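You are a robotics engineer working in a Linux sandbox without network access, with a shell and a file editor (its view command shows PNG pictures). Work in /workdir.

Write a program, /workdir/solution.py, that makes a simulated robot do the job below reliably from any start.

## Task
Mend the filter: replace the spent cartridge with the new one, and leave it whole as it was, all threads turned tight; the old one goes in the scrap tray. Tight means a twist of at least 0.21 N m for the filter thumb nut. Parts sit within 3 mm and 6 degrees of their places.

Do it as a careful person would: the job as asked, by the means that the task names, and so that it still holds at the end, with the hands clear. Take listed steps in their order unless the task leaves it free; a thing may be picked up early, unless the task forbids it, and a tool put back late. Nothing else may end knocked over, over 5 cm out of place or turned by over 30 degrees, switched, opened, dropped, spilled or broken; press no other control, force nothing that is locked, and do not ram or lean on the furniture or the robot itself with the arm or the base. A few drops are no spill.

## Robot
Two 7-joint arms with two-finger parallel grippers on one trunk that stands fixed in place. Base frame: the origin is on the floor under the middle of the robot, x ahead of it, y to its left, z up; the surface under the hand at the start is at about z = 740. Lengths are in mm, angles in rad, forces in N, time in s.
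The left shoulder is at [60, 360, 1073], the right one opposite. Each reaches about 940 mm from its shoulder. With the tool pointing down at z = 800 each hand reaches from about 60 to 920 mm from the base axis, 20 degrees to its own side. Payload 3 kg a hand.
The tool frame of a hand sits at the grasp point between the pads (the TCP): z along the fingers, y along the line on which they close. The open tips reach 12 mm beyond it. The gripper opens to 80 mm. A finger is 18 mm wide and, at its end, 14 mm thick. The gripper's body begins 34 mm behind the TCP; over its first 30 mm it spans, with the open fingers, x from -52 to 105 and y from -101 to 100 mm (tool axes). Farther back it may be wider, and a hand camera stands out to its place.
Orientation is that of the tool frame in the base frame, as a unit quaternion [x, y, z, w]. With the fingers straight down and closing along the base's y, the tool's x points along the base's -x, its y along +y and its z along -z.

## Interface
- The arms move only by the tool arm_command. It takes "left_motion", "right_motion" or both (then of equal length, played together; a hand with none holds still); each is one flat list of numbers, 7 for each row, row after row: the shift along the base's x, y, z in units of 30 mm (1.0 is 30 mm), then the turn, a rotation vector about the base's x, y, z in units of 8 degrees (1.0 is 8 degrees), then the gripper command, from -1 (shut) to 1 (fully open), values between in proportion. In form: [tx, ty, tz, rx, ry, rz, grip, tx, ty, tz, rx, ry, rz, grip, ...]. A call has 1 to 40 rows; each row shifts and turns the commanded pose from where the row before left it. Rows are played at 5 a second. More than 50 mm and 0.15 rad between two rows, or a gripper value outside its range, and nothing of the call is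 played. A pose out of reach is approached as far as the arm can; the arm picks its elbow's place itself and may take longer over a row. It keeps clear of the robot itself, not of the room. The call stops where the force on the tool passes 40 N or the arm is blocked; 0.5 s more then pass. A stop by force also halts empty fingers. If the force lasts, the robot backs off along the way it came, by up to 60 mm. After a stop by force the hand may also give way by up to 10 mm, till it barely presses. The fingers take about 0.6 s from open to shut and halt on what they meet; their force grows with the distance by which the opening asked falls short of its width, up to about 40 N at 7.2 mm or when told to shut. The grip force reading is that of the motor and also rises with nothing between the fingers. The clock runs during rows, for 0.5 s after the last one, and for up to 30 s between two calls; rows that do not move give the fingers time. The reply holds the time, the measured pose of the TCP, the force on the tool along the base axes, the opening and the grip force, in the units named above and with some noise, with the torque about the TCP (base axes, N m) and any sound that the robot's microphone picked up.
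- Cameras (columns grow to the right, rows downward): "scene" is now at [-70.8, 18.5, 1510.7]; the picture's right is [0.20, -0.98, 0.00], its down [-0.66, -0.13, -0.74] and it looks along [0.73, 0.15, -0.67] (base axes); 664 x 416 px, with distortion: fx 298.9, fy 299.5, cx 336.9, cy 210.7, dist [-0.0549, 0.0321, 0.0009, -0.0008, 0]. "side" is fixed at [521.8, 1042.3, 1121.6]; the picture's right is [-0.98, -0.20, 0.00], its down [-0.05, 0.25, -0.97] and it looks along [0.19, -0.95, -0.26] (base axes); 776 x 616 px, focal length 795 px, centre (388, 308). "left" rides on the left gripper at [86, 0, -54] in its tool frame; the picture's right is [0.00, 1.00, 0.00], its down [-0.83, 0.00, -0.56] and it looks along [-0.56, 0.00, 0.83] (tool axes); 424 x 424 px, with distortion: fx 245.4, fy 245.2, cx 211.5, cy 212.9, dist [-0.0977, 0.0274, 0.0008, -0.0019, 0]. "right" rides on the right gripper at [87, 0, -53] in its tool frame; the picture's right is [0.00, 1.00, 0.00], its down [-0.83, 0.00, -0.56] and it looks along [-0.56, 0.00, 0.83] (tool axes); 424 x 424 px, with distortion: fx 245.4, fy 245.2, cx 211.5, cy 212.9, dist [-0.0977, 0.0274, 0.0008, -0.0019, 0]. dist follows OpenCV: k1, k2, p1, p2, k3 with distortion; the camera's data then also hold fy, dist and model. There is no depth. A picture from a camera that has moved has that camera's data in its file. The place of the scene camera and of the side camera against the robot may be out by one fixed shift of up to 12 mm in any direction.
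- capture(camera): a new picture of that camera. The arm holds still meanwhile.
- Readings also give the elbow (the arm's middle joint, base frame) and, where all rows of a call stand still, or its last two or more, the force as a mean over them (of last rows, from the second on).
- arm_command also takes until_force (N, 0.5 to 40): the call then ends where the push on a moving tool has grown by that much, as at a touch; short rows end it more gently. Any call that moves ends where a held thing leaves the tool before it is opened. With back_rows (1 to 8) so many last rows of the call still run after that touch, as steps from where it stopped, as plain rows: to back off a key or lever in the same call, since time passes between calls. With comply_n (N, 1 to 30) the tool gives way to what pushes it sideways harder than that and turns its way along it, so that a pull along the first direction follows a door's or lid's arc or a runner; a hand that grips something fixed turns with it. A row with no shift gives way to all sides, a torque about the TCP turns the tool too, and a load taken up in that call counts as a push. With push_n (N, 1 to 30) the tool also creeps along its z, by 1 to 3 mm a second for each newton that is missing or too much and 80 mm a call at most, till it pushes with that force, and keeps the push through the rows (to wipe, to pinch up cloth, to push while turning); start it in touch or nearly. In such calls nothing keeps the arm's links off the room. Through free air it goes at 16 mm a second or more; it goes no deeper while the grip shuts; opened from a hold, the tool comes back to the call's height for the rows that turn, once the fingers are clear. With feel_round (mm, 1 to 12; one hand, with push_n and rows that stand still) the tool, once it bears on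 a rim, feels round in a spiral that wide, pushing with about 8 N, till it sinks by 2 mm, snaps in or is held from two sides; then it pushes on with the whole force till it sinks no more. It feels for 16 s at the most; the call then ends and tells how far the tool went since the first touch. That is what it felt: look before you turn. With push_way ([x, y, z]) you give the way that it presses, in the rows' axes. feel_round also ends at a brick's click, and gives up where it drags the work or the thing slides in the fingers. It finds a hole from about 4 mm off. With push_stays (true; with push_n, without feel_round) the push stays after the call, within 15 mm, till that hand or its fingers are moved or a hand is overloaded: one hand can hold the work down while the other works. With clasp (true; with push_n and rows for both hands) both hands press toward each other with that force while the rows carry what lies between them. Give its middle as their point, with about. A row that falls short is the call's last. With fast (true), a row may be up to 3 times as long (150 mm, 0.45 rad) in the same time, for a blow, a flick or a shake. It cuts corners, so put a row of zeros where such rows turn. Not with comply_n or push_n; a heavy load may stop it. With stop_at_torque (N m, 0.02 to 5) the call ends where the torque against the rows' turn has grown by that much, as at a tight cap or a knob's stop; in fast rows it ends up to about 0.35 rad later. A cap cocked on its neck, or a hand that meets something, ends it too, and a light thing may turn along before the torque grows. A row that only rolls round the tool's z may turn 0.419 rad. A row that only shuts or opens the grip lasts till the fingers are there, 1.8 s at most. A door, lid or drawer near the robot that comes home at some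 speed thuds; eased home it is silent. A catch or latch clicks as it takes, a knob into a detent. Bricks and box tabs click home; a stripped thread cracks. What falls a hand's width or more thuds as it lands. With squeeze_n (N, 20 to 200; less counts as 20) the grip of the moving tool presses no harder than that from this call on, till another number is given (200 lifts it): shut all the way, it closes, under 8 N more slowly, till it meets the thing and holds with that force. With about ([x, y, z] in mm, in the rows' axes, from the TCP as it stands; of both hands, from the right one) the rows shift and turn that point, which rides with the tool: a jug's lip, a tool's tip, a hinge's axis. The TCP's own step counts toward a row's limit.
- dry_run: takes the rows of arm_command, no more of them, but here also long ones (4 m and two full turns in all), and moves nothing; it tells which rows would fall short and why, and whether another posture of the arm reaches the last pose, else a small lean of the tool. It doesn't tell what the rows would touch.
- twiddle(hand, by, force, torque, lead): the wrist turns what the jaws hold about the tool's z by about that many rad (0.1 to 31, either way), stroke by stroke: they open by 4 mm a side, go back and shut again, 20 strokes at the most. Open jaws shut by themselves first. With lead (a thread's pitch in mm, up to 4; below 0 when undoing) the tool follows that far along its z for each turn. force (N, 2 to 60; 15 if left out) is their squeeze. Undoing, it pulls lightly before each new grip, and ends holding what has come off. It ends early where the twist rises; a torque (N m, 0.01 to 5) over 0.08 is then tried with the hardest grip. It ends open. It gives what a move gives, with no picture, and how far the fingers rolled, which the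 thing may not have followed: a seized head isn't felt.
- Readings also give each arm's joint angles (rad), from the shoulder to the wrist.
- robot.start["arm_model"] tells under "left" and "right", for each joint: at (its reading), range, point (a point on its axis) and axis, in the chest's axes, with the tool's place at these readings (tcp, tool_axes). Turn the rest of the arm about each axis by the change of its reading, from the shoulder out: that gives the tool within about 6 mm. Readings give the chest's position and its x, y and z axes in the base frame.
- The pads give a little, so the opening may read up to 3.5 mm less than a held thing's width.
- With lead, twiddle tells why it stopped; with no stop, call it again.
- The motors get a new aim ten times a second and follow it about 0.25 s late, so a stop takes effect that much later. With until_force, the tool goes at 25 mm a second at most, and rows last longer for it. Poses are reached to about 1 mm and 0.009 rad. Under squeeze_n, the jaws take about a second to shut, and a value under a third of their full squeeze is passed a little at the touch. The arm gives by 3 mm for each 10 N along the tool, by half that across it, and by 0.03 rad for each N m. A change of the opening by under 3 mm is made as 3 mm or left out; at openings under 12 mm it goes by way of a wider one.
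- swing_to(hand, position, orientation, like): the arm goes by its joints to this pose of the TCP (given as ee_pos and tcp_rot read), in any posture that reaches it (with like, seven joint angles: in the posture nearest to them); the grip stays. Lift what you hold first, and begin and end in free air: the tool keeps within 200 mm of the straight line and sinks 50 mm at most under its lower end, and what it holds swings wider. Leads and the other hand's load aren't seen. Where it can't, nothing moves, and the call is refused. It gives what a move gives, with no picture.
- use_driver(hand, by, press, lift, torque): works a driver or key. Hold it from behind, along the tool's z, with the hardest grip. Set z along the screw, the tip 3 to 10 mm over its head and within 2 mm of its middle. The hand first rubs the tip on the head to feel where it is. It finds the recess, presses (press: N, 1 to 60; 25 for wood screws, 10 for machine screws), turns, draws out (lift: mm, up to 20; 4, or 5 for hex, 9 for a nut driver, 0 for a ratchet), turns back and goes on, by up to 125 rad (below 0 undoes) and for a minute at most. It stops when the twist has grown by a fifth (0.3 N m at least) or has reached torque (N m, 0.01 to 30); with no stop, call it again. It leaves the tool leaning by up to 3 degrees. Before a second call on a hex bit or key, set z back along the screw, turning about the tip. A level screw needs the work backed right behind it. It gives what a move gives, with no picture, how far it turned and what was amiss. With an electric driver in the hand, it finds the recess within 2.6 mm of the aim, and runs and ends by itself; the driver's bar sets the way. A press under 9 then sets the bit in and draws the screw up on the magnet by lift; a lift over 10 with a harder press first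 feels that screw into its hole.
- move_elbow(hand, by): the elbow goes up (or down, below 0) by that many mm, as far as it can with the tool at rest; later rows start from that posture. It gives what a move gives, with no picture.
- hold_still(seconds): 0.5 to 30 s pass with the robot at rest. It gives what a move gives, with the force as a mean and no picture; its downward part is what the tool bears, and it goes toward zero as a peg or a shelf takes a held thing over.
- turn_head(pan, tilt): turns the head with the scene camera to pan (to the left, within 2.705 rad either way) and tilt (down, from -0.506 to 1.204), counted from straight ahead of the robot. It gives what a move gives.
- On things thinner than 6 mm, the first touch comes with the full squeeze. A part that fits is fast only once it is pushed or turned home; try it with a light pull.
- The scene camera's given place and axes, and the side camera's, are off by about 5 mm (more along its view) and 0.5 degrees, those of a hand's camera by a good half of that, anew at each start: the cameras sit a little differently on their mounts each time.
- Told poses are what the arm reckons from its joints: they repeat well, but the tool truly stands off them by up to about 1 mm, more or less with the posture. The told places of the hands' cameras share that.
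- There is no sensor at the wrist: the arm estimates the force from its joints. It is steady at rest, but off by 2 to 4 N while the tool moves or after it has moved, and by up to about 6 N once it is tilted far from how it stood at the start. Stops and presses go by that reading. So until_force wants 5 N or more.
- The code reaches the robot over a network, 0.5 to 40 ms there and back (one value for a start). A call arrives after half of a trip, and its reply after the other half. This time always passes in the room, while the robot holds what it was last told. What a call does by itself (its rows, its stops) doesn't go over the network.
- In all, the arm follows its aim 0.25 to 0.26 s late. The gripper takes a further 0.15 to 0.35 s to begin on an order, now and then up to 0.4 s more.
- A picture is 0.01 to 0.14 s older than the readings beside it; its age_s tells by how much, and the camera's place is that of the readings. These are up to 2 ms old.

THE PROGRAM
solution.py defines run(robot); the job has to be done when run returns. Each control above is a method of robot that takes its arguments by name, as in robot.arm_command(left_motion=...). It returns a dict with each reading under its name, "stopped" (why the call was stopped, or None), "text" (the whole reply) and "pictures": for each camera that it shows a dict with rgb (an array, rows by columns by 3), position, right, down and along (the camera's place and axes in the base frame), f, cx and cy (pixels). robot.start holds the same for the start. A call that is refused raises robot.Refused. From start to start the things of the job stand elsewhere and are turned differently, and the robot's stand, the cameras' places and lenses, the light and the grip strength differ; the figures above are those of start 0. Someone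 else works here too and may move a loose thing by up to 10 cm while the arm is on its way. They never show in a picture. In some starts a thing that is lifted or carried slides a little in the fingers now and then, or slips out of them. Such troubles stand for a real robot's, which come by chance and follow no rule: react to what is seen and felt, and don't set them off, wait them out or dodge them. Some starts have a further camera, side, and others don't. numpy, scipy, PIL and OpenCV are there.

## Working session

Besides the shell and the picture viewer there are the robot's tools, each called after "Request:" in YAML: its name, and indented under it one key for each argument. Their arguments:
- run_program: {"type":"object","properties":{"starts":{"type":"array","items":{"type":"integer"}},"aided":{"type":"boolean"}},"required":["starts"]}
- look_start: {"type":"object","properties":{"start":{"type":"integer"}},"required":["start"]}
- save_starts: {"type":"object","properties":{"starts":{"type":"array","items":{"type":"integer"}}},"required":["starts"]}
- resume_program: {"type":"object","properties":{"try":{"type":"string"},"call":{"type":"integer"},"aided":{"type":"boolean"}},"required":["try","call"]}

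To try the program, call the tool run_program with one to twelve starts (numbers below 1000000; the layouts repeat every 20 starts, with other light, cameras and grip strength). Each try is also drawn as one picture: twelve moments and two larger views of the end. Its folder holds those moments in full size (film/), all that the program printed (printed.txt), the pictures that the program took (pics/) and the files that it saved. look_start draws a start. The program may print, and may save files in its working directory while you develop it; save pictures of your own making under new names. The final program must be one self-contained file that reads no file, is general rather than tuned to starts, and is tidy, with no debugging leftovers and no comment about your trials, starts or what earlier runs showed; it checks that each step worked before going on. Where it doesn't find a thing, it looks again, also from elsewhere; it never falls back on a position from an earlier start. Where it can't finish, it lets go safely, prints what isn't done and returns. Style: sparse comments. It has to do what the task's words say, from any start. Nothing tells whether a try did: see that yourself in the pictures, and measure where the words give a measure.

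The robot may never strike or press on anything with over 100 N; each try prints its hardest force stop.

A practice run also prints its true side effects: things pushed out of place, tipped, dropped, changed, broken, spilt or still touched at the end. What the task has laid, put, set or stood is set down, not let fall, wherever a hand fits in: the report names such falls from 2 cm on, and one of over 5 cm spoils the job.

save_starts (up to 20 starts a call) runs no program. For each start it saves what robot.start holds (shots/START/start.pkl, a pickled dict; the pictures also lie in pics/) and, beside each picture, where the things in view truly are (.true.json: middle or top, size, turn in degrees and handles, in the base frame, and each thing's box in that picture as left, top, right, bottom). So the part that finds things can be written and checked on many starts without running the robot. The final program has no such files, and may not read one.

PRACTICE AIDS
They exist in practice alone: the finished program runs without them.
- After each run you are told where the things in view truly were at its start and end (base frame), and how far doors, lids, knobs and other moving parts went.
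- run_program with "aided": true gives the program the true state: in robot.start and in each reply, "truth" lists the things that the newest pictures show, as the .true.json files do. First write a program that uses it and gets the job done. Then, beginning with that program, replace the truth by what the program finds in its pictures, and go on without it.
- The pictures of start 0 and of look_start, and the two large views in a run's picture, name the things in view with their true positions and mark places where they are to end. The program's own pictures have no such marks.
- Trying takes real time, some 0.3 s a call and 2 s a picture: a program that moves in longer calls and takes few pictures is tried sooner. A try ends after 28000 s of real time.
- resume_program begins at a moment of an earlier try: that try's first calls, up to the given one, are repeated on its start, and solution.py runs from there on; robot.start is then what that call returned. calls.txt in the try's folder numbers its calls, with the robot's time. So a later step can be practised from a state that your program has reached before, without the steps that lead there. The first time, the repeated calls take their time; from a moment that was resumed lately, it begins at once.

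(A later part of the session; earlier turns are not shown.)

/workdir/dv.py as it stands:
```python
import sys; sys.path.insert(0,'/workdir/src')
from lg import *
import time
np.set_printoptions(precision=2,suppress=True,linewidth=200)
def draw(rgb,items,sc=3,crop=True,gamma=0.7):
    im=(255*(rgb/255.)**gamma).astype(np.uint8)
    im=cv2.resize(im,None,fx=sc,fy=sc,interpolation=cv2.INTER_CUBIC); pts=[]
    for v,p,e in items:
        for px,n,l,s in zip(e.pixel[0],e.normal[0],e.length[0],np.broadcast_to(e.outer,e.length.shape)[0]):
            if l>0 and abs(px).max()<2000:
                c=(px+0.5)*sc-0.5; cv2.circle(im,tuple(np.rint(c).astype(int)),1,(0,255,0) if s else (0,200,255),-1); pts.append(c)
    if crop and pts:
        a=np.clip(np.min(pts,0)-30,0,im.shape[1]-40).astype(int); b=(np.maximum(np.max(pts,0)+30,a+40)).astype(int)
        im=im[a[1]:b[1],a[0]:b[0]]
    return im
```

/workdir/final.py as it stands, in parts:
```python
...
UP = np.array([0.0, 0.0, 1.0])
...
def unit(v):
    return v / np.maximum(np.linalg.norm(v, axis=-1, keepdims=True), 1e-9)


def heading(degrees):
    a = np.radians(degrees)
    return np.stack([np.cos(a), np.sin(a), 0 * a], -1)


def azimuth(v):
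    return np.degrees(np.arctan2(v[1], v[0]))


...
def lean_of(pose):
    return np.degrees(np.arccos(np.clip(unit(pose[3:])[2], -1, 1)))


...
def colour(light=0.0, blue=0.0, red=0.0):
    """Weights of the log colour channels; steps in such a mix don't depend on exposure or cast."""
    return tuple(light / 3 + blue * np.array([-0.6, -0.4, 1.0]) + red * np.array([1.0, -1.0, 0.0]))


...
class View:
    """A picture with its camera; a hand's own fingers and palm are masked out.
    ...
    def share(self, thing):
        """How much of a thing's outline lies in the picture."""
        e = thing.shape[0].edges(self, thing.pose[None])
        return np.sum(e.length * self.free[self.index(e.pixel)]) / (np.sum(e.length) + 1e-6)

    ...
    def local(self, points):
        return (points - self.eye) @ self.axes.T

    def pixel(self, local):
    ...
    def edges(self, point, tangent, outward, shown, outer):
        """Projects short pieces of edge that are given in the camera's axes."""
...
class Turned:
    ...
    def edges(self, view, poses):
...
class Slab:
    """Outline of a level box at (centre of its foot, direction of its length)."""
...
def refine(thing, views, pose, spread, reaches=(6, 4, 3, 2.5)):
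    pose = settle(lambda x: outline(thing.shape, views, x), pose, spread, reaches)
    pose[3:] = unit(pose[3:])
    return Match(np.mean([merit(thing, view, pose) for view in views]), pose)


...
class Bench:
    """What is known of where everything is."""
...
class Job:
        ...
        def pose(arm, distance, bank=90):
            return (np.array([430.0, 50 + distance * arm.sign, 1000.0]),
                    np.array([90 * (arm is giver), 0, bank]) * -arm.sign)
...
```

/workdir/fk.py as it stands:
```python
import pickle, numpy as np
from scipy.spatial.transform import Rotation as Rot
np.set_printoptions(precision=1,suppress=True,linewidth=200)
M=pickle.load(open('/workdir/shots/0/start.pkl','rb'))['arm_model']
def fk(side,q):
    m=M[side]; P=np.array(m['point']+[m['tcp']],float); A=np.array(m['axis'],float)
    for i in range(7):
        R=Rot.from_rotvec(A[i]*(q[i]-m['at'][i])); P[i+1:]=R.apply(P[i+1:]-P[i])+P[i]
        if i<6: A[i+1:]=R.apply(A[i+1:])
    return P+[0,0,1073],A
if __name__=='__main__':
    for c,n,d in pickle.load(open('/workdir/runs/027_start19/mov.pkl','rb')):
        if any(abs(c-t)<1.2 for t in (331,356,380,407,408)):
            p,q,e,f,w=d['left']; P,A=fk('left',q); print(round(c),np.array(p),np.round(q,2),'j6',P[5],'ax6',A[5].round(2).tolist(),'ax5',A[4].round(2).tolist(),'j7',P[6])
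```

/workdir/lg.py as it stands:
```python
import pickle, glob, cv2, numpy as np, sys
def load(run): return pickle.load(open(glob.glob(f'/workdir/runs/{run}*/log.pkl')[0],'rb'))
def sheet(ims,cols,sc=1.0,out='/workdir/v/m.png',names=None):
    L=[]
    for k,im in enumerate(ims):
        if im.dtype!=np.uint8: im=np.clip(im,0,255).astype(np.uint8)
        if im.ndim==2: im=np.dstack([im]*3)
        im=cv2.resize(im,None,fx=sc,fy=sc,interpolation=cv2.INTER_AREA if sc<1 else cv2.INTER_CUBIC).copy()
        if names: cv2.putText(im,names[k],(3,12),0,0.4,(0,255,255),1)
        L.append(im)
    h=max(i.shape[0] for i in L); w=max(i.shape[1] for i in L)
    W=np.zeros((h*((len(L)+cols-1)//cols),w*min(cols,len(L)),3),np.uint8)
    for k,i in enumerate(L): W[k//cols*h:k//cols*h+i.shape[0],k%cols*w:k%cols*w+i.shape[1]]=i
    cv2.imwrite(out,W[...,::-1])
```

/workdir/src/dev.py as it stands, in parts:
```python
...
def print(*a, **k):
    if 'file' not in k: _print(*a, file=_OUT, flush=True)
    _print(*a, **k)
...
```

```bash
cd /workdir; cat > t46.py <<'E'
import pickle,glob,numpy as np,re
from fk import fk
np.set_printoptions(precision=2,suppress=True,linewidth=200)
seen=set()
for d in sorted(glob.glob('runs/0[12]*/mov.pkl'))+sorted(glob.glob('runs/03*/mov.pkl')):
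    M=pickle.load(open(d,'rb')); prev={}
    for c,n,D in M:
        for h in D:
            p,q,e,f,w=D[h]
            if h in prev and prev[h]>55 and 38<w<44 and p[2]<830:
                P,A=fk(h,q); a=A[6]; tilt=np.degrees(np.arccos(-a[2]))
                sh=np.array([60,360 if h=='left' else -360]); r=np.hypot(*(np.array(p[:2])-sh))
                key=(int(p[0]/15),int(p[1]/15))
                if tilt>35 and key not in seen:
                    seen.add(key)
                    b=np.degrees(np.arctan2(*(np.array(p[:2])-sh)[::-1])); y=np.degrees(np.arctan2(a[1],a[0]))
                    print(f'{r:4.0f}',d[5:17],h[0],np.round(p).astype(int),f'tilt {tilt:.0f} bear {b:.0f} yaw {y:.0f}',np.array(q))
            prev[h]=w
E
python t46.py | sort -n
```

```text
 388 022_start18/ l [411 195 760] tilt 180 bear -25 yaw 100 [ 0.12  0.37  0.19  2.68 -0.58  0.12  0.87]
 488 030_start109 r [ 479 -110  801] tilt 45 bear 31 yaw 15 [-0.9   1.14  1.19  2.57 -2.58  1.04  1.86]
 501 030_start109 r [ 498 -118  761] tilt 45 bear 29 yaw -166 [0.31 0.82 0.15 1.7  0.04 1.4  0.2 ]
 549 021_start18/ r [ 598 -250  810] tilt 45 bear 12 yaw 0 [ 1.61  1.24 -1.13  2.29  2.53  0.53 -1.32]
 625 026_start17/ l [492 -91 801] tilt 135 bear -46 yaw 150 [-0.19  0.99  0.98  2.1  -2.37  0.76  1.92]
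 636 025_start17/ l [557 -37 810] tilt 135 bear -39 yaw 150 [-0.26  0.92  0.9   2.03 -2.38  0.56  1.88]
 655 027_start19/ l [ 519 -108  760] tilt 180 bear -46 yaw -106 [ 1.14  0.84 -0.37  1.73  0.45  0.66  0.53]
 686 027_start3/m l [ 558 -111  810] tilt 135 bear -43 yaw 150 [ 0.06  0.89  0.71  1.85 -2.22  0.5   1.92]
 727 027_start4/m l [642 -74 810] tilt 135 bear -37 yaw 150 [ 1.18  1.07 -0.81  1.75 -0.84 -0.48  1.41]
 728 028_start0/m l [637 -84 809] tilt 135 bear -38 yaw 150 [ 1.18  1.05 -0.78  1.75 -0.81 -0.45  1.37]
 746 028_start19/ l [ 644 -103  810] tilt 135 bear -38 yaw 150 [ 1.14  1.06 -0.75  1.65 -0.93 -0.4   1.48]
 747 027_start19/ l [ 646 -104  810] tilt 135 bear -38 yaw 150 [ 0.93  0.92 -0.3   1.8  -0.07 -0.31  0.39]
 758 027_start2/m l [ 594 -178  809] tilt 135 bear -45 yaw 150 [ 1.18  0.98 -0.41  1.74  0.13 -0.24  0.4 ]/workdir/t46.py:11: RuntimeWarning: invalid value encountered in arccos
  P,A=fk(h,q); a=A[6]; tilt=np.degrees(np.arccos(-a[2]))
```

```bash
cd /workdir; ls runs/029_start109/pics | tr '\n' ' ' | cut -c1-1500; python - <<'E'
import cv2,glob,numpy as np
from lg import sheet
fs=sorted(glob.glob('/workdir/runs/029_start109/pics/*.png'))
fs=[f for f in fs if 238<=int(f.split('/')[-1][:3])<=296]
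sheet([cv2.imread(f)[...,::-1] for f in fs],4,0.8,names=[f.split('/')[-1] for f in fs])
E
```

```text
000_left.json 000_left.png 000_right.json 000_right.png 000_scene.json 000_scene.png 000_side.json 000_side.png 006_scene.json 006_scene.png 013_right.json 013_right.png 015_right.json 015_right.png 021_right.json 021_right.png 026_right.json 026_right.png 028_right.json 028_right.png 033_right.json 033_right.png 037_right.json 037_right.png 041_right.json 041_right.png 043_right.json 043_right.png 049_right.json 049_right.png 052_right.json 052_right.png 089_right.json 089_right.png 095_right.json 095_right.png 098_right.json 098_right.png 109_right.json 109_right.png 130_right.json 130_right.png 135_right.json 135_right.png 139_right.json 139_right.png 142_right.json 142_right.png 164_right.json 164_right.png 170_right.json 170_right.png 173_right.json 173_right.png 177_right.json 177_right.png 186_right.json 186_right.png 199_right.json 199_right.png 209_right.json 209_right.png 211_right.json 211_right.png 215_right.json 215_right.png 219_right.json 219_right.png 221_right.json 221_right.png 225_right.json 225_right.png 227_right.json 227_right.png 257_right.json 257_right.png 262_right.json 262_right.png 264_right.json 264_right.png 268_right.json 268_right.png 282_right.json 282_right.png 285_right.json 285_right.png 287_right.json 287_right.png 298_right.json 298_right.png 299_right.json 299_right.png 304_right.json 304_right.png 309_right.json 309_right.png 316_right.json 316_right.png 322_right.json 322_right.png 329_right.json 329_right.png 346_right.json 346_right.
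```

```bash
cd /workdir; grep -n capture runs/029_start109/calls.txt | awk '{print $1,$2}' | sed 's/^[0-9]*://' | tr '\n' ';' | cut -c1-900; echo; python - <<'E'
import cv2,glob,numpy as np,json
from lg import sheet
np.set_printoptions(precision=2,suppress=True,linewidth=200)
fs=sorted(glob.glob('/workdir/runs/029_start109/pics/*_right.png'))
print(len(fs))
fs=[f for f in fs if 257<=int(f.split('/')[-1][:3])<=330]
for f in fs:
    j=json.load(open(f[:-3]+'json')); print(f.split('/')[-1],np.round(j['position']),np.array(j['along']))
sheet([cv2.imread(f)[...,::-1] for f in fs],5,0.75,names=[f.split('/')[-1] for f in fs])
E
```

```text
5 7.5;11 14.4;13 17.0;18 24.1;22 27.9;24 28.7;28 32.6;32 36.5;35 38.5;37 39.9;42 45.4;45 48.1;76 281.8;82 288.3;85 291.1;95 305.7;114 338.4;119 344.3;122 347.1;125 348.5;146 380.9;151 386.3;154 389.1;158 391.7;166 405.6;179 426.6;188 442.4;190 444.6;194 449.4;197 455.2;199 456.8;203 460.1;205 463.5;234 504.1;238 511.1;240 512.7;244 518.2;257 542.3;260 547.9;262 549.5;272 565.9;273 565.9;278 573.9;283 579.1;289 600.5;295 622.1;301 641.0;318 661.6;323 667.1;327 671.5;331 675.7;336 684.1;338 686.4;342 691.0;344 694.1;353 709.5;358 718.8;360 720.8;364 725.5;366 729.1;375 744.1;380 753.3;382 755.6;387 760.5;398 774.7;403 783.4;405 785.4;409 789.8;411 793.0;420 807.9;425 816.7;427 818.8;431 823.4;433 826.5;441 836.4;446 845.0;448 847.1;461 870.2;466 879.0;468 881.2;483 900.2;488 908.7;490 910.8;506 931.2;511 940.1;513 942.2;

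86
257_right.png [ 356.  -44. 1162.] [ 0.56 -0.   -0.83]
262_right.png [ 417. -127. 1012.] [ 0.56 -0.   -0.83]
264_right.png [ 360. -126.  937.] [ 0.56 -0.   -0.83]
268_right.png [ 383. -150.  825.] [ 0.95  0.25 -0.19]
282_right.png [ 356.  -44. 1163.] [ 0.56  0.   -0.83]
285_right.png [ 417. -125. 1012.] [ 0.56  0.   -0.83]
287_right.png [ 360. -126.  937.] [ 0.56  0.   -0.83]
298_right.png [438. -95. 964.] [ 0.95  0.25 -0.19]
299_right.png [438. -94. 964.] [ 0.95  0.25 -0.19]
304_right.png [588. -52. 964.] [ 0.95  0.25 -0.18]
309_right.png [588. -51. 943.] [ 0.95  0.25 -0.18]
316_right.png [592. -47. 943.] [ 0.95  0.25 -0.19]
322_right.png [596. -44. 943.] [ 0.95  0.25 -0.19]
329_right.png [602. -43. 855.] [ 0.96  0.26 -0.14]
```

View /workdir/v/m.png

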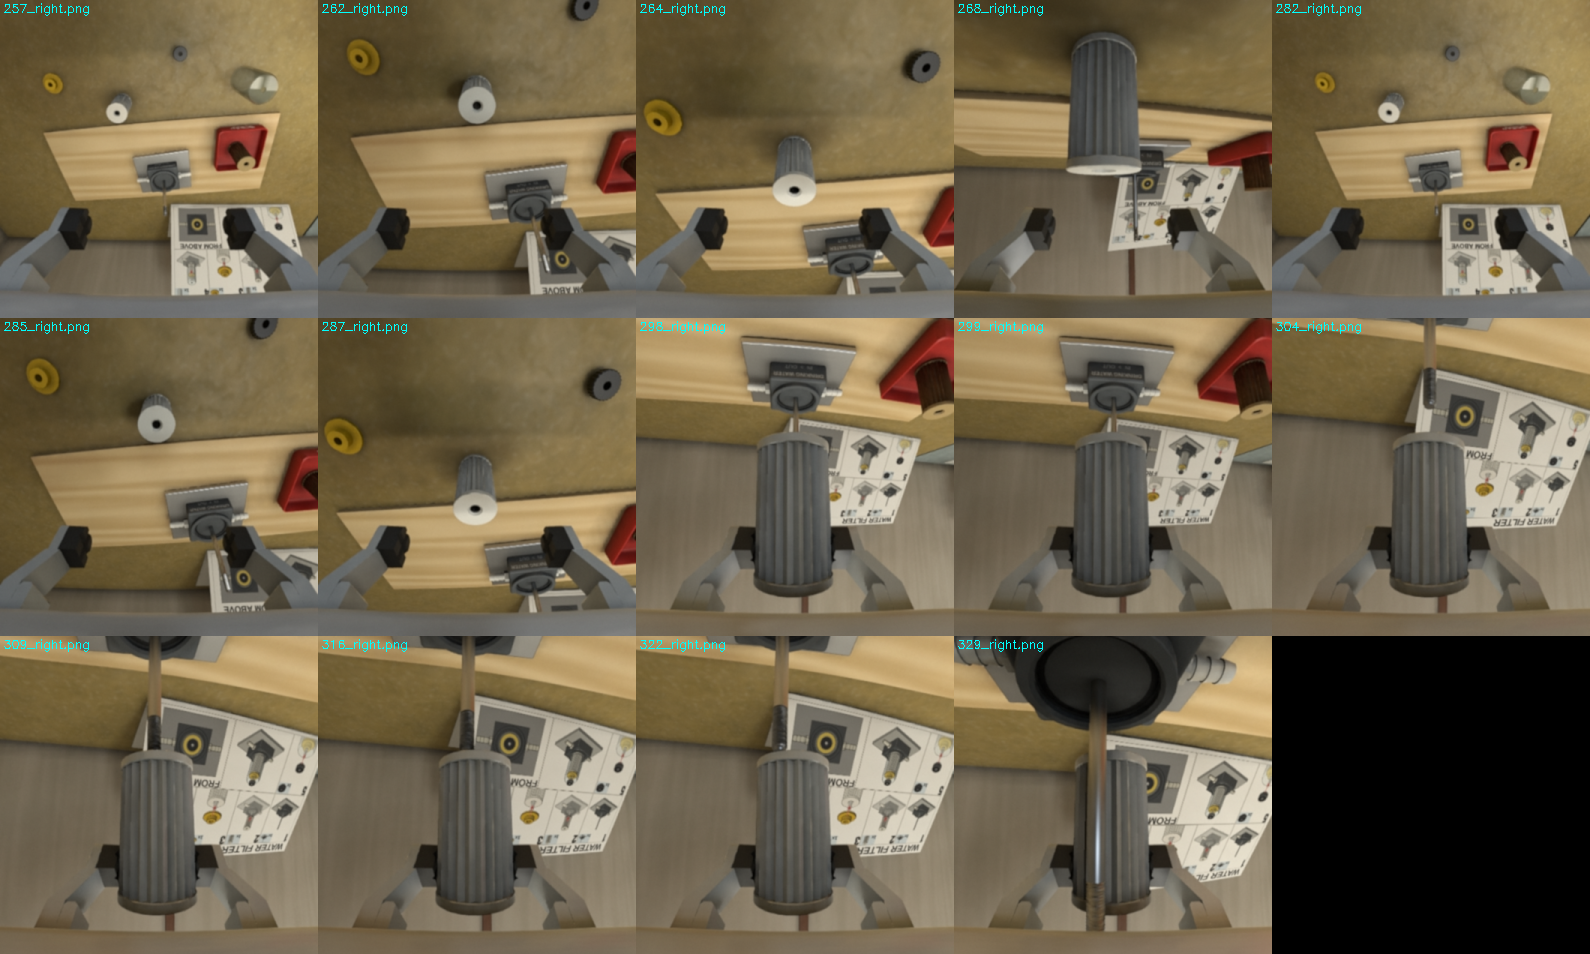

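```bash
cd /workdir; cat runs/030_start109/dev.txt | grep -v ELBOW | cut -c1-190 | sed -n 1,70p; cat runs/029_start109/pics/304_right.json | cut -c1-600
```

```text
[    34] calibrate right [ 1.1  2.2 -4.9] [-0.18, -0.05, 0.08] filter head [675.9 -32.6 749. ] lean 90 az 99 err [ -0.1   0.4 -79. ] true tilt 0
[    44] height_on_rod   0.75 rise 0
[    44] height_on_rod   0.75 rise 0
[    44] examine_rod #11 True thumb nut [675.9 -32.3 896. ] lean 0 az 0 err [-0.1  0.7  0. ] true tilt 0 head [675.9 -32.3]
[   193]   stop: twiddle it has come off its thread and is still held [675.2, -33.6, 924.8] [-2.1, -2.1, -1.9] []
[   240] placing   [378.4  -1.9 754.5] [0.  0.1]
[   261] lower   above 17.4 z 763.9 F [-0.8 -3.   0.7]
[   280] height_on_rod   0.11 rise 0
[   290] lower   above 7.7 z 899.7 F [ 0.9 -1.9  0.8]
[   293] examine_rod #14 True bowl [675.2 -32.2 839.5] lean 0 az 0 err [-0.8 -0.2 -0.5] true tilt 0 head [675.2 -32.2]
[   293] choose_grasp   right [675.2 -32.2 876. ] [0. 0.] open 80
[   300] placing   [425.3 152.7 824.8] [ 0.  -0.2]
[   319] lower   above 8.1 z 824.9 F [ 0.7 -2.4 -0.2]
[   336] height_on_rod   0.61 rise 0
[   336] height_on_rod   0.60 rise 0
[   336] examine_rod #18 True pressure plate [675.5 -32.6 874. ] lean 0 az 0 err [0.5 0.4 0. ] true tilt 0 head [675.5 -32.6]
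[   336] choose_grasp   right [675.5 -32.6 886. ] [0. 0.] open 50
[   342] placing   [ 431.4 -268.3  759.9] [ 0. -0.]
[   360] lower   above 8.5 z 760.4 F [-0.1 -1.3 -0.4]
[   378] height_on_rod   0.72 rise 0
[   378] height_on_rod   0.73 rise 0
[   378] examine_rod #22 True spent cartridge [675.5 -32.5 828.5] lean 0 az 0 err [0.5 0.5 0.5] true tilt 0 head [675.5 -32.5]
[   378] choose_grasp   right [675.5 -32.5 856.4] [15. 45.] open 68
[   385] placing   [596.8 154.7 818.4] [30.  44.9]
[   406] lower   above 8.1 z 818.5 F [ 1.9 -3.8  0.9]
[   429] weigh   0.80 lean 0
[   429] examine #27 True spent cartridge [597.1 156.3 790.5] lean 0 az 0 err [1.1 1.3 0.5] true tilt 0
[   441] weigh   0.79 lean 90
[   441] examine #30 True new cartridge [ 474.9 -124.2  761. ] lean 90 az 14 err [-0.1  0.8  1. ] true tilt 90
[   441] choose_grasp   right [ 497.7 -118.6  761. ] [ 13.9 -45. ] open 68
[   448] placing   [ 478.5 -113.7  801.3] [15.  44.9]
[   462] lower   above 7.4 z 800.7 F [ 0.6 -5.6  1.7]
[   475] SWING right ([330.2, -340.3, 1150.1], [2.19, 1.264, -2.524, 2.594, 0.592, 1.719, -0.639])
[   494] weigh   0.86 lean 0
[   494] examine #35 True new cartridge [ 479.  -110.5  777.5] lean 0 az 0 err [-1.   1.5  0.5] true tilt 180
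[   494] choose_grasp   right [ 479.  -110.5  801. ] [15. 45.] open 68
[   509] check_hold   [16.6  0.  16.7] 45.0 true [16.1  0.1 17.7]
[   517] check_hold   [16.6  0.  16.7] 45.0 true [14.5 -0.3 16.1]
[   522] lower   above 125.7 z 965.8 F [-0.4 -5.7  1.1]
[   522] check_hold   [16.6  0.  16.7] 45.0 true [14.7 -0.4 16.1]
[   542] lower   above 10.4 z 850.5 F [ 1.9 -5.8  1.1]
[   573] height_on_rod   0.55 rise 0
[   573] height_on_rod   0.56 rise 0
[   573] examine_rod #44 True new cartridge [675.7 -31.6 828.5] lean 0 az 0 err [-0.3  0.4  0.5] true tilt 180 head [675.7 -31.6]
[   587] weigh   0.90 lean 0
[   587] examine #47 True pressure plate [ 432.1 -266.9  748. ] lean 0 az 0 err [0.1 1.1 0. ] true tilt 0
[   587] choose_grasp   right [ 432.1 -266.9  760. ] [0. 0.] open 50
[   606] check_hold   [-0.  -0.  12.1] 0.1 true [-0.1  0.8 11.4]
[   616] lower   above 11.8 z 885.9 F [ 0.5 -1.7  2.5]
[   630] height_on_rod   0.65 rise 0
[   630] height_on_rod   0.65 rise 0
[   630] examine_rod #54 True pressure plate [675.5 -31.9 874. ] lean 0 az 0 err [0.5 0.1 0. ] true tilt 0 head [675.5 -31.9]
[   644] weigh   0.61 lean 0
[   644] examine #57 True bowl [426.9 154.2 788.5] lean 0 az 0 err [-0.1  1.2 -0.5] true tilt 0
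[   644] choose_grasp   right [426.9 154.2 825. ] [0. 0.] open 80
[   662] check_hold   [ 0.   0.  36.2] 0.2 true [ 1.3 -0.1 35.4]
[   678] lower   above 12.0 z 875.7 F [-1.  -2.8  1.7]
[   692] height_on_rod   0.07 rise 0
[   704] lower   above 8.4 z 900.4 F [ 0.6 -1.2  0.5]
[   706] examine_rod #64 True bowl [675.5 -32.1 839.5] lean 0 az 0 err [-0.5 -0.1 -0.5] true tilt 0 head [675.5 -32.1]
[   717] weigh   0.58 lean 0
[   717] examine #67 True thumb nut [376.2  -0.3 748. ] lean 0 az 0 err [-1.8  1.7  0. ] true tilt 0
[   717] choose_grasp   right [376.2  -0.3 754.5] [0. 0.] open 54
Setback: the thumb nut has moved
[   742] weigh   0.68 lean 0
[   742] examine #72 True thumb nut [386.  77. 748.] lean 0 az 0 err [-1.  2.  0.] true tilt 0
[   742] choose_grasp   right [386.   77.  754.5] [0. 0.] open 54
[   761] check_hold   [ 0.1 -0.   6.2] -0.1 true [1.5 0.5 6.3]
[   768] lower   above 11.8 z 910.0 F [-2.1 -3.1  0.5]
[   781] height_on_rod   0.69 rise 8
{"position": [587.7, -52.1, 964.1], "right": [-0.2578, 0.9663, -0.0001], "down": [0.1779, 0.0476, 0.9829], "along": [0.9497, 0.2533, -0.1842], "f": 245.4, "cx": 211.5, "cy": 212.9, "fy": 245.2, "dist": [-0.0977, 0.0274, 0.0008, -0.0019, 0], "model": "radial", "age_s": 0.105}
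```

```bash
cd /workdir; cat > t47.py <<'E'
from final import *
import json
np.set_printoptions(precision=1,suppress=True,linewidth=200)
mount=np.r_[1.1,2.2,-4.9,np.radians([-.18,-.05,.08])]
def V(n,w=42,signed=False):
    j=json.load(open(f'runs/029_start109/pics/{n}_right.json')); j['rgb']=cv2.imread(f'runs/029_start109/pics/{n}_right.png')[...,::-1]
    return View(j,mount,w,signed)
b=Bench()
for n in (298,299,304,309,316,322,329):
    v=V(n); R=v.told[1]
    # tool frame from camera
    C=np.array([[0,1,0],[-.83,0,-.56],[-.56,0,.83]]); Rt=R.T@np.linalg.inv(C).T if 0 else R.T@C
    tcp=v.told[0]-Rt@[87,0,-53]
    p0=np.r_[tcp+Rt@[16.6,0,16.7],UP]
    m=refine(b.new,[v],p0,[5,5,5,.2,.2,0],(10,8,6,4,3,2.5))
    foot=m.pose[:3]-37.5*m.pose[3:]
    print(n,'tcp',tcp,'score %.2f'%m.score,'d',m.pose[:3]-p0[:3],'lean %.1f az %.0f'%(lean_of(m.pose),azimuth(m.pose[3:])),'foot',foot)
    if n in(298,299):
        v=V(n,42,True); h=refine(b.head,[v],np.r_[675.7,-32.3,749,heading(99)],[10,10,0,.1,.1,0]); print('   head',h.score,h.pose)
    print('   rod tip px',v.pixel(v.local(np.array([675.7,-32.5,906.]))))
E
python t47.py; python - <<'E'
import cv2
from lg import sheet
sheet([cv2.imread(f'/workdir/runs/029_start109/pics/{n}_right.png')[60:400,110:320,::-1] for n in (299,304,309)],3,2.4)
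E
```

```text
298 tcp [533.8 -69.4 988.3] score 0.61 d [1.2 0.4 0.3] lean 1.0 az -6 foot [534.4 -68.8 927.5]
   head 0.543768591306967 [680.8 -27.4 749.   -0.2   1.    0. ]
   rod tip px [209.4 201. ]
299 tcp [533.5 -69.3 988.3] score 0.61 d [1.2 0.4 0.3] lean 0.9 az -6 foot [534.3 -68.7 927.6]
   head 0.5481037130356494 [680.6 -27.3 749.   -0.2   1.    0. ]
   rod tip px [209.2 201.1]
304 tcp [683.3 -26.6 988.8] score 0.66 d [1.2 0.5 0.3] lean 0.9 az 89 foot [684.7 -26.6 928. ]
   rod tip px [200.1 114.8]
309 tcp [683.7 -25.4 967.2] score 0.63 d [1.1 0.3 0.2] lean 0.7 az -34 foot [684.6 -24.8 906.4]
   rod tip px [196.8 160.7]
316 tcp [687.7 -21.7 967.2] score 0.63 d [1.  0.2 0.2] lean 0.8 az -22 foot [688.5 -21.2 906.4]
   rod tip px [189.7 155.9]
322 tcp [691.2 -18.2 967.1] score 0.63 d [1.1 0.3 0.3] lean 1.6 az 7 foot [691.4 -18.  906.3]
   rod tip px [182.3 151.4]
329 tcp [696.1 -18.  884.7] score 0.47 d [1.1 0.5 0.4] lean 1.4 az 174 foot [699.4 -17.2 824. ]
   rod tip px [178.6 403.4]
```

View /workdir/v/m.png

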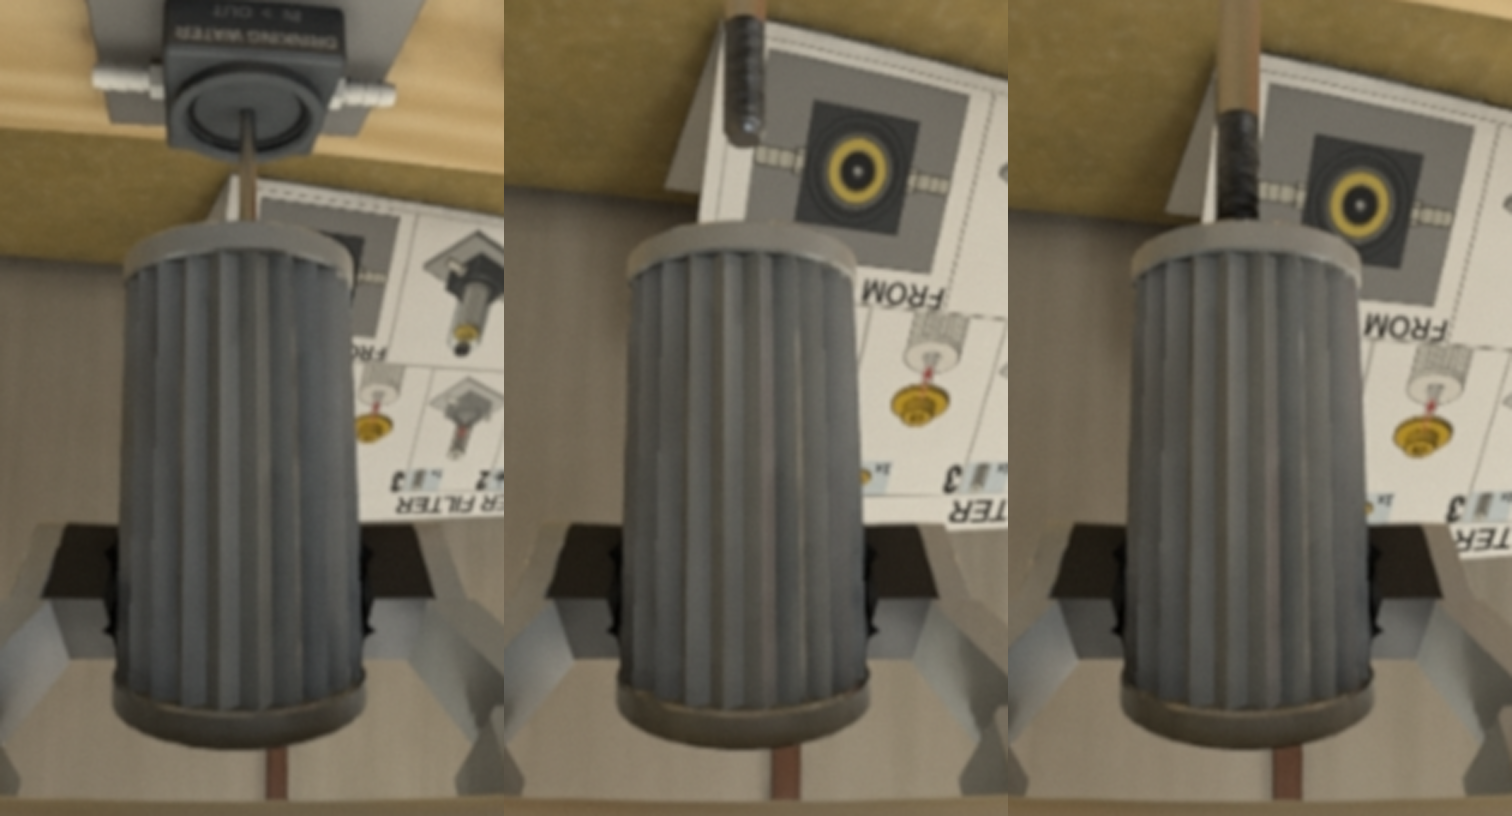

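```bash
cd /workdir; cat > t47.py <<'E'
from final import *
import json,glob
np.set_printoptions(precision=1,suppress=True,linewidth=200)
mount=np.r_[1.1,2.2,-4.9,np.radians([-.18,-.05,.08])]
def V(f,w=80,signed=True):
    j=json.load(open(f[:-3]+'json')); j['rgb']=cv2.imread(f)[...,::-1]
    return View(j,mount,w,signed)
b=Bench(); b.head.pose=np.r_[675.7,-32.3,749,heading(99)]
for f in sorted(glob.glob('runs/029_start109/pics/*_right.png'))[1:]:
    n=int(f.split('/')[-1][:3])
    if n>380: break
    v=V(f)
    if v.share(b.head)<0.6: continue
    h=refine(b.head,[v],b.head.pose,[10,10,0,.1,.1,0],(12,10,8,6,4,3,2.5)); print(n,v.eye,'%.2f'%h.score,h.pose[:2],'%.1f'%azimuth(h.pose[3:]))
E
python t47.py
```

```text
13 [ 372.8  -31.9 1194.2] 0.74 [677.4 -32.2] 99.4
15 [ 353.1   28.3 1194.5] 0.72 [678.7 -31. ] 99.4
21 [ 591.8  -43.  1076.4] 0.69 [675.8 -31.5] 99.1
26 [ 651.3 -114.1 1076.5] 0.75 [675.4 -33.1] 98.9
28 [ 651.9 -113.8 1050.9] 0.72 [675.9 -32.3] 99.1
33 [591.9 -43.7 999.7] 0.65 [676.9 -33.6] 99.1
37 [644.4  48.6 999.6] 0.65 [676.2 -33.1] 98.9
41 [ 643.9   48.3 1075.4] 0.71 [675.6 -32.4] 99.1
43 [ 616.    56.2 1077.7] 0.67 [676.3 -32.5] 98.9
49 [ 613.1 -119.1 1053.3] 0.67 [675.4 -33.2] 98.9
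52 [ 585.3  -30.5 1009.6] 0.64 [676.2 -32.3] 99.3
89 [ 615.3   55.4 1076.6] 0.67 [675.7 -33. ] 99.1
95 [ 612.9 -118.6 1052.8] 0.67 [675.4 -33.7] 99.0
98 [ 585.6  -31.5 1010.2] 0.67 [675.9 -32.7] 99.3
109 [ 588.2  -30.9 1002.8] 0.67 [675.8 -32.5] 99.3
130 [ 615.    54.9 1077.2] 0.72 [676.3 -33.3] 98.9
135 [ 613.3 -119.4 1052.8] 0.69 [675.2 -33.4] 99.0
139 [ 584.1  -31.  1009.7] 0.69 [675.3 -32.6] 99.1
142 [588.  -30.7 990.1] 0.70 [675.8 -32.5] 99.2
164 [ 614.7   54.6 1077.8] 0.76 [676.2 -32.8] 99.0
170 [ 613.2 -120.1 1052.6] 0.75 [675.5 -33.3] 99.0
173 [ 584.5  -30.8 1009.7] 0.70 [675.8 -32.2] 99.3
199 [ 355.   -43.3 1168. ] 0.74 [678.9 -34. ] 99.4
209 [ 537.5  161.6 1013.5] 0.68 [678.  -37.1] 99.2
215 [ 354.9  -41.8 1167.6] 0.74 [677.7 -31.6] 99.4
219 [ 411.2 -125.6 1017.9] 0.66 [681.2 -30.6] 99.4
257 [ 355.3  -43.  1167.8] 0.74 [679.7 -29.3] 99.4
262 [ 416.1 -126.2 1017.7] 0.67 [681.9 -27.7] 99.6
268 [ 378.4 -150.1  828.5] 0.18 [679.3 -34.1] 98.5
282 [ 355.4  -43.  1167.9] 0.74 [680.  -28.1] 99.3
285 [ 416.1 -123.8 1017. ] 0.66 [682.2 -27.2] 99.4
298 [433.5 -94.7 966.9] 0.55 [684.3 -26.8] 99.4
299 [433.3 -94.6 966.9] 0.56 [684.1 -26.7] 99.4
346 [ 624.    62.  1076.9] 0.66 [677.9 -29.1] 99.1
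351 [ 615.1 -115.8 1053.6] 0.75 [676.5 -30. ] 99.1
356 [ 586.1  -27.1 1009.8] 0.74 [677.3 -29.6] 99.3
360 [ 354.7  -43.6 1168.3] 0.67 [679.9 -28.4] 99.5
365 [ 645.7  -17.9 1049.9] 0.73 [677.  -29.8] 99.3
367 [580.8 -19.  958.4] 0.70 [677.4 -29. ] 99.3
```

```bash
cd /workdir; cat t24.py | head -30; cat > t48.py <<'E'
from final import *
import json,glob
from lg import *
np.set_printoptions(precision=1,suppress=True,linewidth=200)
b=Bench()
for d in sorted(glob.glob('runs/02[2-9]*/log.pkl'))+sorted(glob.glob('runs/03*/log.pkl')):
    L=pickle.load(open(d,'rb')); s=''
    for e in L:
        if e['tag'].startswith('fit') and e['truth']:
            v=View(e['pic'],e['mount'],e['w']); p=e['poses']['filter head']
            h=refine(b.head,[v],p,[10,10,0,.1,.1,0]); f=unit(v.axes[2]*[1,1,0]); dd=h.pose[:3]-p[:3]
            s+=f" | {e['tag'][4:9]} {h.score:.2f} {dd@f:+.1f} {dd@np.cross(UP,f):+.1f} sh{v.share(type('T',(),dict(shape=b.head.shape,pose=p))):.1f}"
    if s: print(d[5:17],s)
E
python t48.py
```

```text
from dv import *
from core import *
import core
def bench_of(e):
    B=Bench()
    for t in (B.board,B.head,B.tray,*B.parts): t.pose=None if e['poses'][t.name] is None else e['poses'][t.name].copy()
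    B.stack=[p for p in (B.spent,B.new,B.plate,B.bowl,B.nut) if p.name in e['stack']]
    return B
def view_of(e,signed=True): return View(e['pic'],np.zeros(6) if e['mount'] is None else e['mount'],e['w'],signed)
tube = [(5.5, -37.5), (20.8, -37.5), (20.8, 37.5), (5.5, 37.5)]
body = [(5.5, -33.5), (19.8, -33.5), (19.8, 33.5), (5.5, 33.5)]
V={'now':[Turned(tube,[colour(light=-0.3, red=2), colour(red=-0.5)],0.12)],
   'both':[Turned(tube,[colour(light=-0.3, red=2), colour(red=-0.5),colour(light=0.7),colour(light=-0.7)],0.12)],
   'light':[Turned(tube,[colour(light=-0.3, red=2), colour(red=-0.5),colour(light=0.7)],0.12)],
   }
if __name__=='__main__':
  S=[('016_start13',[37,38,39,40,41,47,48,49,50,51,54,55,56,64,65,66,71,72,73,74,79]),('013_start10',[21,22,23,24,36]),('013_start12',[24,25,26,27]),('013_start8',[21,22,23,39,44,47]),('016_start15',range(9,60,4))]
  for run,idx in S:
    L=load(run)
    for i in idx:
        e=L[i]; c=np.array(e['all']['spent cartridge']['centre']); s=f"{run[4:]} {i} {e['tag'][:9]:9} "
        for k,sh in V.items():
            B=bench_of(e); B.spent.shape=sh; B.spent.pose=None; v=view_of(e)
            M=B.search(B.spent,v); t=best([m for m in M if np.linalg.norm(m.pose[:3]-c)<15]); f=best([m for m in M if apart(m.pose,c)>30])
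            s+=f' | {k} {t.score:.2f} f {f.score:.2f}'+(f' {f.pose[:3].round()} {lean_of(f.pose):.0f}' if f.score>0.4 else '')
        print(s)
022_start18/  | new c 0.68 +0.5 -1.3 sh1.0 | press 0.70 +0.1 -0.2 sh1.0
025_start17/  | new c 0.52 +3.5 +1.5 sh1.0 | press 0.70 +0.6 -0.3 sh1.0 | bowl  0.71 +0.9 -0.8 sh1.0 | thumb 0.68 +1.1 -1.1 sh1.0 | thumb 0.69 -0.0 +0.2 sh1.0
025_start18/  | new c 0.67 +1.5 -0.7 sh1.0 | press 0.71 +0.1 -0.3 sh1.0 | bowl  0.74 +0.3 -0.0 sh1.0 | thumb 0.70 -3.8 +0.3 sh1.0
026_start17/  | new c 0.50 +2.8 +2.8 sh1.0 | press 0.71 +0.7 -0.7 sh1.0 | bowl  0.73 -3.6 +1.4 sh1.0 | thumb 0.68 +0.5 -0.3 sh1.0
027_start2/l  | new c 0.50 -0.6 -1.6 sh1.0 | press 0.67 +0.3 -0.1 sh1.0 | bowl  0.70 +0.3 -0.2 sh1.0 | thumb 0.67 +0.5 -0.2 sh1.0
027_start3/l  | new c 0.67 +0.8 +0.1 sh1.0 | press 0.71 -0.5 +0.1 sh1.0 | bowl  0.73 -0.0 +0.1 sh1.0 | thumb 0.70 +0.2 -0.2 sh1.0
027_start4/l  | new c 0.49 +1.9 -0.5 sh1.0 | press 0.70 +0.3 +0.2 sh1.0 | bowl  0.72 +0.3 -0.0 sh1.0 | thumb 0.68 +0.5 +0.3 sh1.0
028_start0/l  | new c 0.46 +3.1 +2.2 sh1.0 | press 0.66 +0.0 -0.0 sh1.0 | bowl  0.67 +0.2 +0.2 sh1.0 | thumb 0.58 +0.6 +0.1 sh1.0
028_start19/  | new c 0.49 +2.9 -1.3 sh1.0 | press 0.35 +1.9 +0.7 sh1.0 | bowl  0.74 -4.0 -1.7 sh1.0 | thumb 0.68 -4.1 -1.1 sh1.0
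028_start23/  | new c 0.60 +1.8 +1.0 sh1.0 | press 0.70 +0.5 -0.6 sh1.0 | bowl  0.72 -0.1 -0.1 sh1.0 | thumb 0.70 +0.3 -0.4 sh1.0
028_start39/  | new c 0.50 +3.1 -0.2 sh1.0 | press 0.70 -4.1 -0.2 sh1.0 | bowl  0.72 +0.0 -0.1 sh1.0 | thumb 0.66 +0.1 +0.3 sh1.0
030_start109  | new c 0.55 +4.3 +1.0 sh1.0 | press 0.68 -0.1 -0.0 sh1.0 | bowl  0.71 +0.4 -0.1 sh1.0 | thumb 0.66 +0.1 +0.5 sh1.0
```

```bash
cd /workdir; cat > t49.py <<'E'
from final import *
from lg import *
b=Bench(); ims=[]
def over(e,poses,shape,box,sc=3):
    v=View(e['pic'],e['mount'],e['w']); c=v.pixel(v.local(poses[0][:3]+[0,0,20])).astype(int)
    x0,y0=max(c[0]-box,0),max(c[1]-box*2//3,0)
    im=cv2.resize(np.asarray(e['pic']['rgb'])[y0:y0+box*4//3,x0:x0+2*box],None,fx=sc,fy=sc,interpolation=cv2.INTER_CUBIC).copy()
    for p,col in zip(poses,[(0,255,0),(255,0,0)]):
        for pc in shape:
            E=pc.edges(v,p[None])
            for px,l in zip(E.pixel[0],E.length[0]):
                if l>0: cv2.circle(im,tuple(((px-[x0,y0]+.5)*sc).astype(int).tolist()),1,col,-1)
    return im
for run,tag in (('030_start109','fit:new'),('028_start0','fit:new'),('028_start39','fit:press'),('028_start19','fit:bowl')):
    for e in load(run):
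        if e['tag'].startswith(tag):
            v=View(e['pic'],e['mount'],e['w']); p=e['poses']['filter head']; h=refine(b.head,[v],p,[10,10,0,.1,.1,0])
            print(run,p[:2].round(1),h.pose[:2].round(1),e['all']['filter head']['centre'])
            ims.append(over(e,[p,h.pose],b.head.shape,110,3.4)); break
sheet(ims,2)
E
python t49.py
```

```text
030_start109 [675.5 -32.5] [679.3 -30.4] [675.0, -33.0, 828.0]
028_start0 [715.1 110.5] [718.7 111.8] [711.0, 113.0, 828.0]
028_start39 [674.4  65.6] [670.3  65.3] [670.0, 65.0, 828.0]
028_start19 [674.2  67.5] [670.2  65.8] [670.0, 65.0, 828.0]
```

View /workdir/v/m.png

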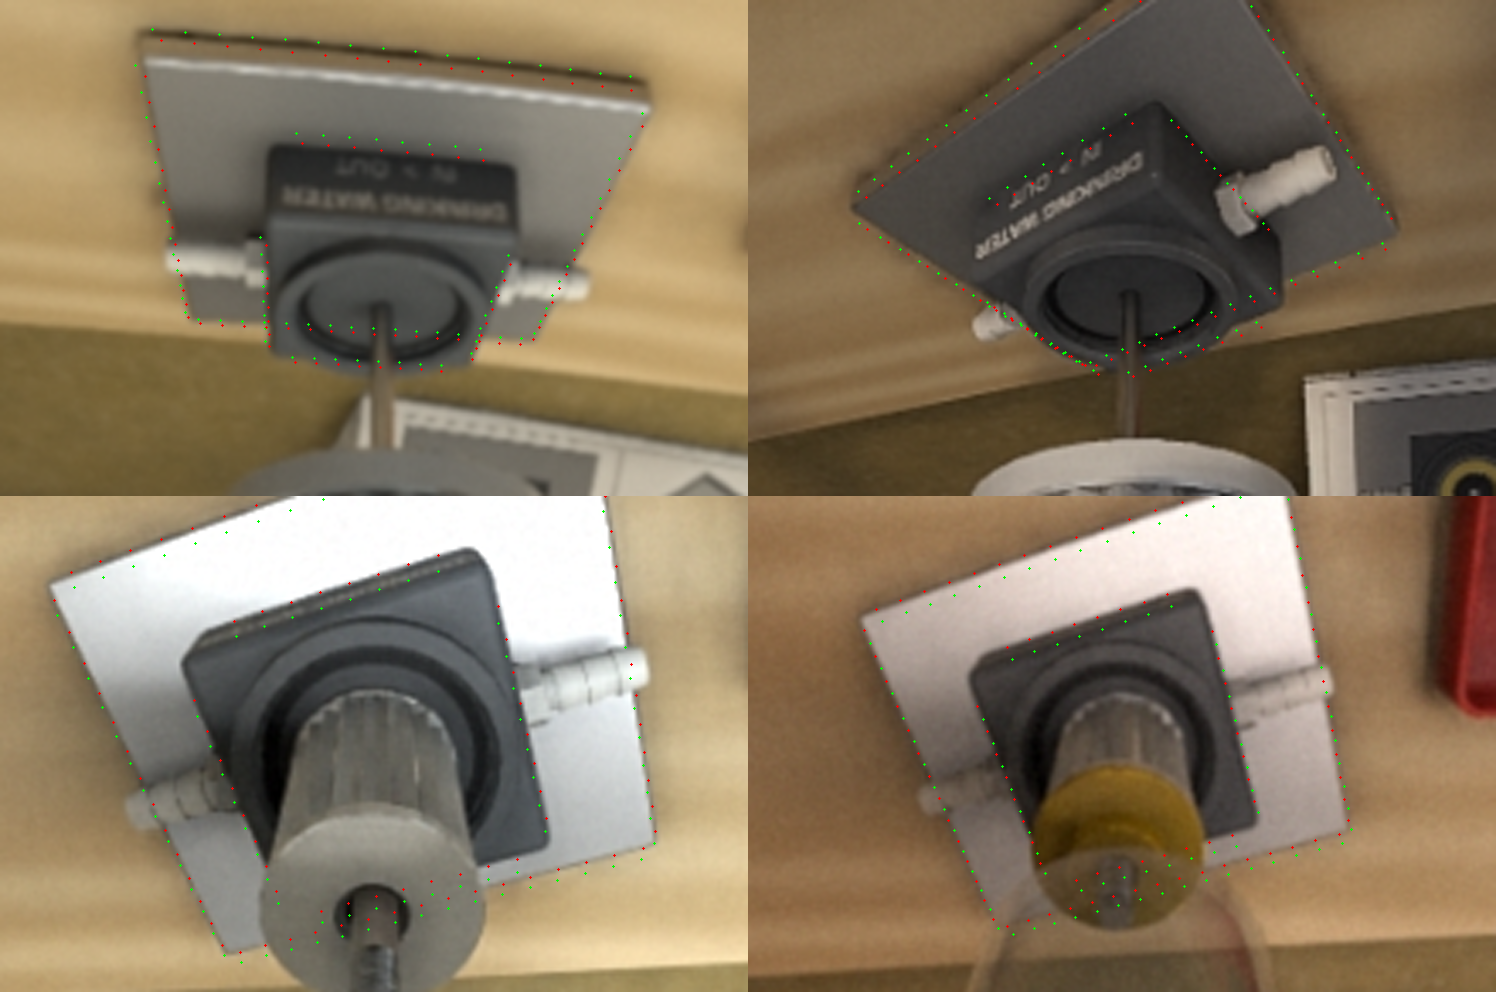

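```bash
cd /workdir; cat > t50.py <<'E'
from final import *
from lg import *
from multiprocessing import Pool
np.set_printoptions(precision=1,suppress=True,linewidth=200)
blue=colour(blue=1); dark=colour(light=-1)
def M(a,b): return [Slab(*a,0,[blue],0.12),Slab(*b,[dark],0.25)]
C={'now':M((150,130,0,8.5),(79,79,8.5,40,6)),
   'top':M((150,130,8,8.5),(79,79,8.5,40,6)),
   'top7':M((150,130,6.5,8),(79,79,8.5,40,6)),
   'top+b11':M((150,130,8,8.5),(79,79,11,40,6)),
   'top+b13':M((150,130,8,8.5),(79,79,13,41,6)),
   '149+b12':M((149,129,7,8),(79,79,12,41,6)),
}
class T: brown=False
def one(d):
    L=pickle.load(open(d,'rb')); out=[]
    cal=[e for e in L if e['mount'] is not None and e['hand']!='scene']
    if not cal or not cal[0]['truth']: return out
    ref=cal[0]['poses']['filter head']; t0=cal[0]['all']['filter head']['centre']
    for e in cal:
        if np.abs(np.subtract(e['all']['filter head']['centre'],t0)).max()>1.1: break
        v=View(e['pic'],e['mount'],e['w']); T.shape=C['now']; T.pose=ref
        if v.share(T)<0.7: continue
        g=ref[:3]-v.eye; el=np.degrees(np.arctan2(-g[2],np.hypot(*g[:2]))); f=unit(g*[1,1,0]); r=[el,np.linalg.norm(g)]
        for k,sh in C.items():
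            T.shape=sh; h=refine(T,[v],ref,[10,10,0,.1,.1,0]); dd=h.pose[:3]-ref[:3]; r+=[h.score,dd@f,dd@np.cross(UP,f)]
        out.append(r)
    return out
if __name__=='__main__':
    ds=sorted(glob.glob('runs/02[2-9]*/log.pkl'))+sorted(glob.glob('runs/03*/log.pkl'))
    R=np.array([r for o in Pool(8).map(one,ds) for r in o])
    for lo,hi in ((25,45),(45,57),(57,68),(68,90)):
        m=(R[:,0]>=lo)&(R[:,0]<hi); print('elev',lo,hi,m.sum())
        for i,k in enumerate(C):
            x=R[m][:,2+3*i:5+3*i]; print(f'   {k:9} score {np.median(x[:,0]):.2f} p5 {np.percentile(x[:,0],5):.2f} along {np.percentile(x[:,1],[2,16,50,84,98])} side {np.percentile(x[:,2],[2,16,50,84,98])}')
E
time python t50.py
```

```text
elev 25 45 104
   now       score 0.57 p5 0.42 along [ 0.6  3.1  6.7  9.4 11.9] side [-3.3 -0.9 -0.1  1.5  4.9]
   top       score 0.61 p5 0.53 along [-1.6 -0.7  1.1  2.2  4.3] side [-1.8 -0.8 -0.   1.2  4.7]
   top7      score 0.63 p5 0.55 along [0.1 0.9 2.5 4.3 7. ] side [-2.1 -0.8 -0.1  1.3  4.5]
   top+b11   score 0.64 p5 0.55 along [-1.3 -0.4  1.2  2.5  4.7] side [-1.9 -0.7 -0.1  1.1  4.8]
   top+b13   score 0.63 p5 0.53 along [-1.5 -0.5  0.8  1.8  3.8] side [-1.6 -0.8 -0.1  1.2  4.7]
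   149+b12   score 0.63 p5 0.55 along [-0.9 -0.2  1.4  2.6  4.8] side [-2.2 -0.8  0.   1.2  4.4]
elev 45 57 174
   now       score 0.69 p5 0.59 along [0.6 2.5 4.2 5.3 6.1] side [-2.8 -1.8 -0.2  0.9  1.8]
   top       score 0.69 p5 0.61 along [-3.7 -1.7  0.2  1.1  1.9] side [-2.6 -1.2 -0.3  0.6  1.8]
   top7      score 0.70 p5 0.62 along [-2.6 -0.9  1.1  2.   2.7] side [-2.5 -1.2 -0.3  0.6  1.8]
   top+b11   score 0.70 p5 0.63 along [-3.4 -1.6  0.3  1.2  1.9] side [-2.6 -1.2 -0.3  0.6  1.8]
   top+b13   score 0.70 p5 0.62 along [-3.7 -1.6  0.   0.9  1.7] side [-2.6 -1.2 -0.3  0.6  1.8]
   149+b12   score 0.70 p5 0.63 along [-3.4 -1.3  0.3  1.1  1.8] side [-2.6 -1.2 -0.3  0.6  2. ]
elev 57 68 19
   now       score 0.77 p5 0.74 along [1.2 2.1 2.7 3.3 3.9] side [-0.9 -0.5 -0.1  0.4  1.5]
   top       score 0.77 p5 0.71 along [-1.1 -0.6 -0.2  0.7  1.2] side [-0.4 -0.   0.2  0.4  1.5]
   top7      score 0.77 p5 0.73 along [-0.5  0.   0.6  1.2  1.7] side [-0.4 -0.1  0.2  0.4  1.5]
   top+b11   score 0.77 p5 0.73 along [-0.9 -0.5  0.1  0.8  1.4] side [-0.4 -0.1  0.2  0.4  1.5]
   top+b13   score 0.77 p5 0.74 along [-1.  -0.5 -0.   0.5  1.1] side [-0.5 -0.1  0.2  0.3  1.4]
   149+b12   score 0.77 p5 0.73 along [-0.8 -0.4  0.   0.7  1.5] side [-0.5 -0.1  0.2  0.4  1.4]
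elev 68 90 460
   now       score 0.69 p5 0.64 along [-0.8 -0.2  0.3  0.7  1.4] side [-1.1 -0.3  0.1  0.6  1.1]
   top       score 0.69 p5 0.64 along [-1.1 -0.5 -0.1  0.3  1. ] side [-1.1 -0.3  0.1  0.5  1.1]
   top7      score 0.69 p5 0.64 along [-0.9 -0.4  0.   0.4  1.1] side [-1.1 -0.3  0.1  0.6  1.1]
   top+b11   score 0.69 p5 0.64 along [-1.1 -0.5 -0.1  0.3  1. ] side [-1.1 -0.3  0.1  0.6  1.1]
   top+b13   score 0.69 p5 0.64 along [-1.2 -0.6 -0.2  0.2  0.9] side [-1.1 -0.3  0.1  0.5  1.1]
   149+b12   score 0.68 p5 0.63 along [-1.4 -0.9 -0.5 -0.2  0.5] side [-1.  -0.3  0.1  0.6  1.1]
real	0m32.813s
user	1m0.651s
sys	0m1.917s
```

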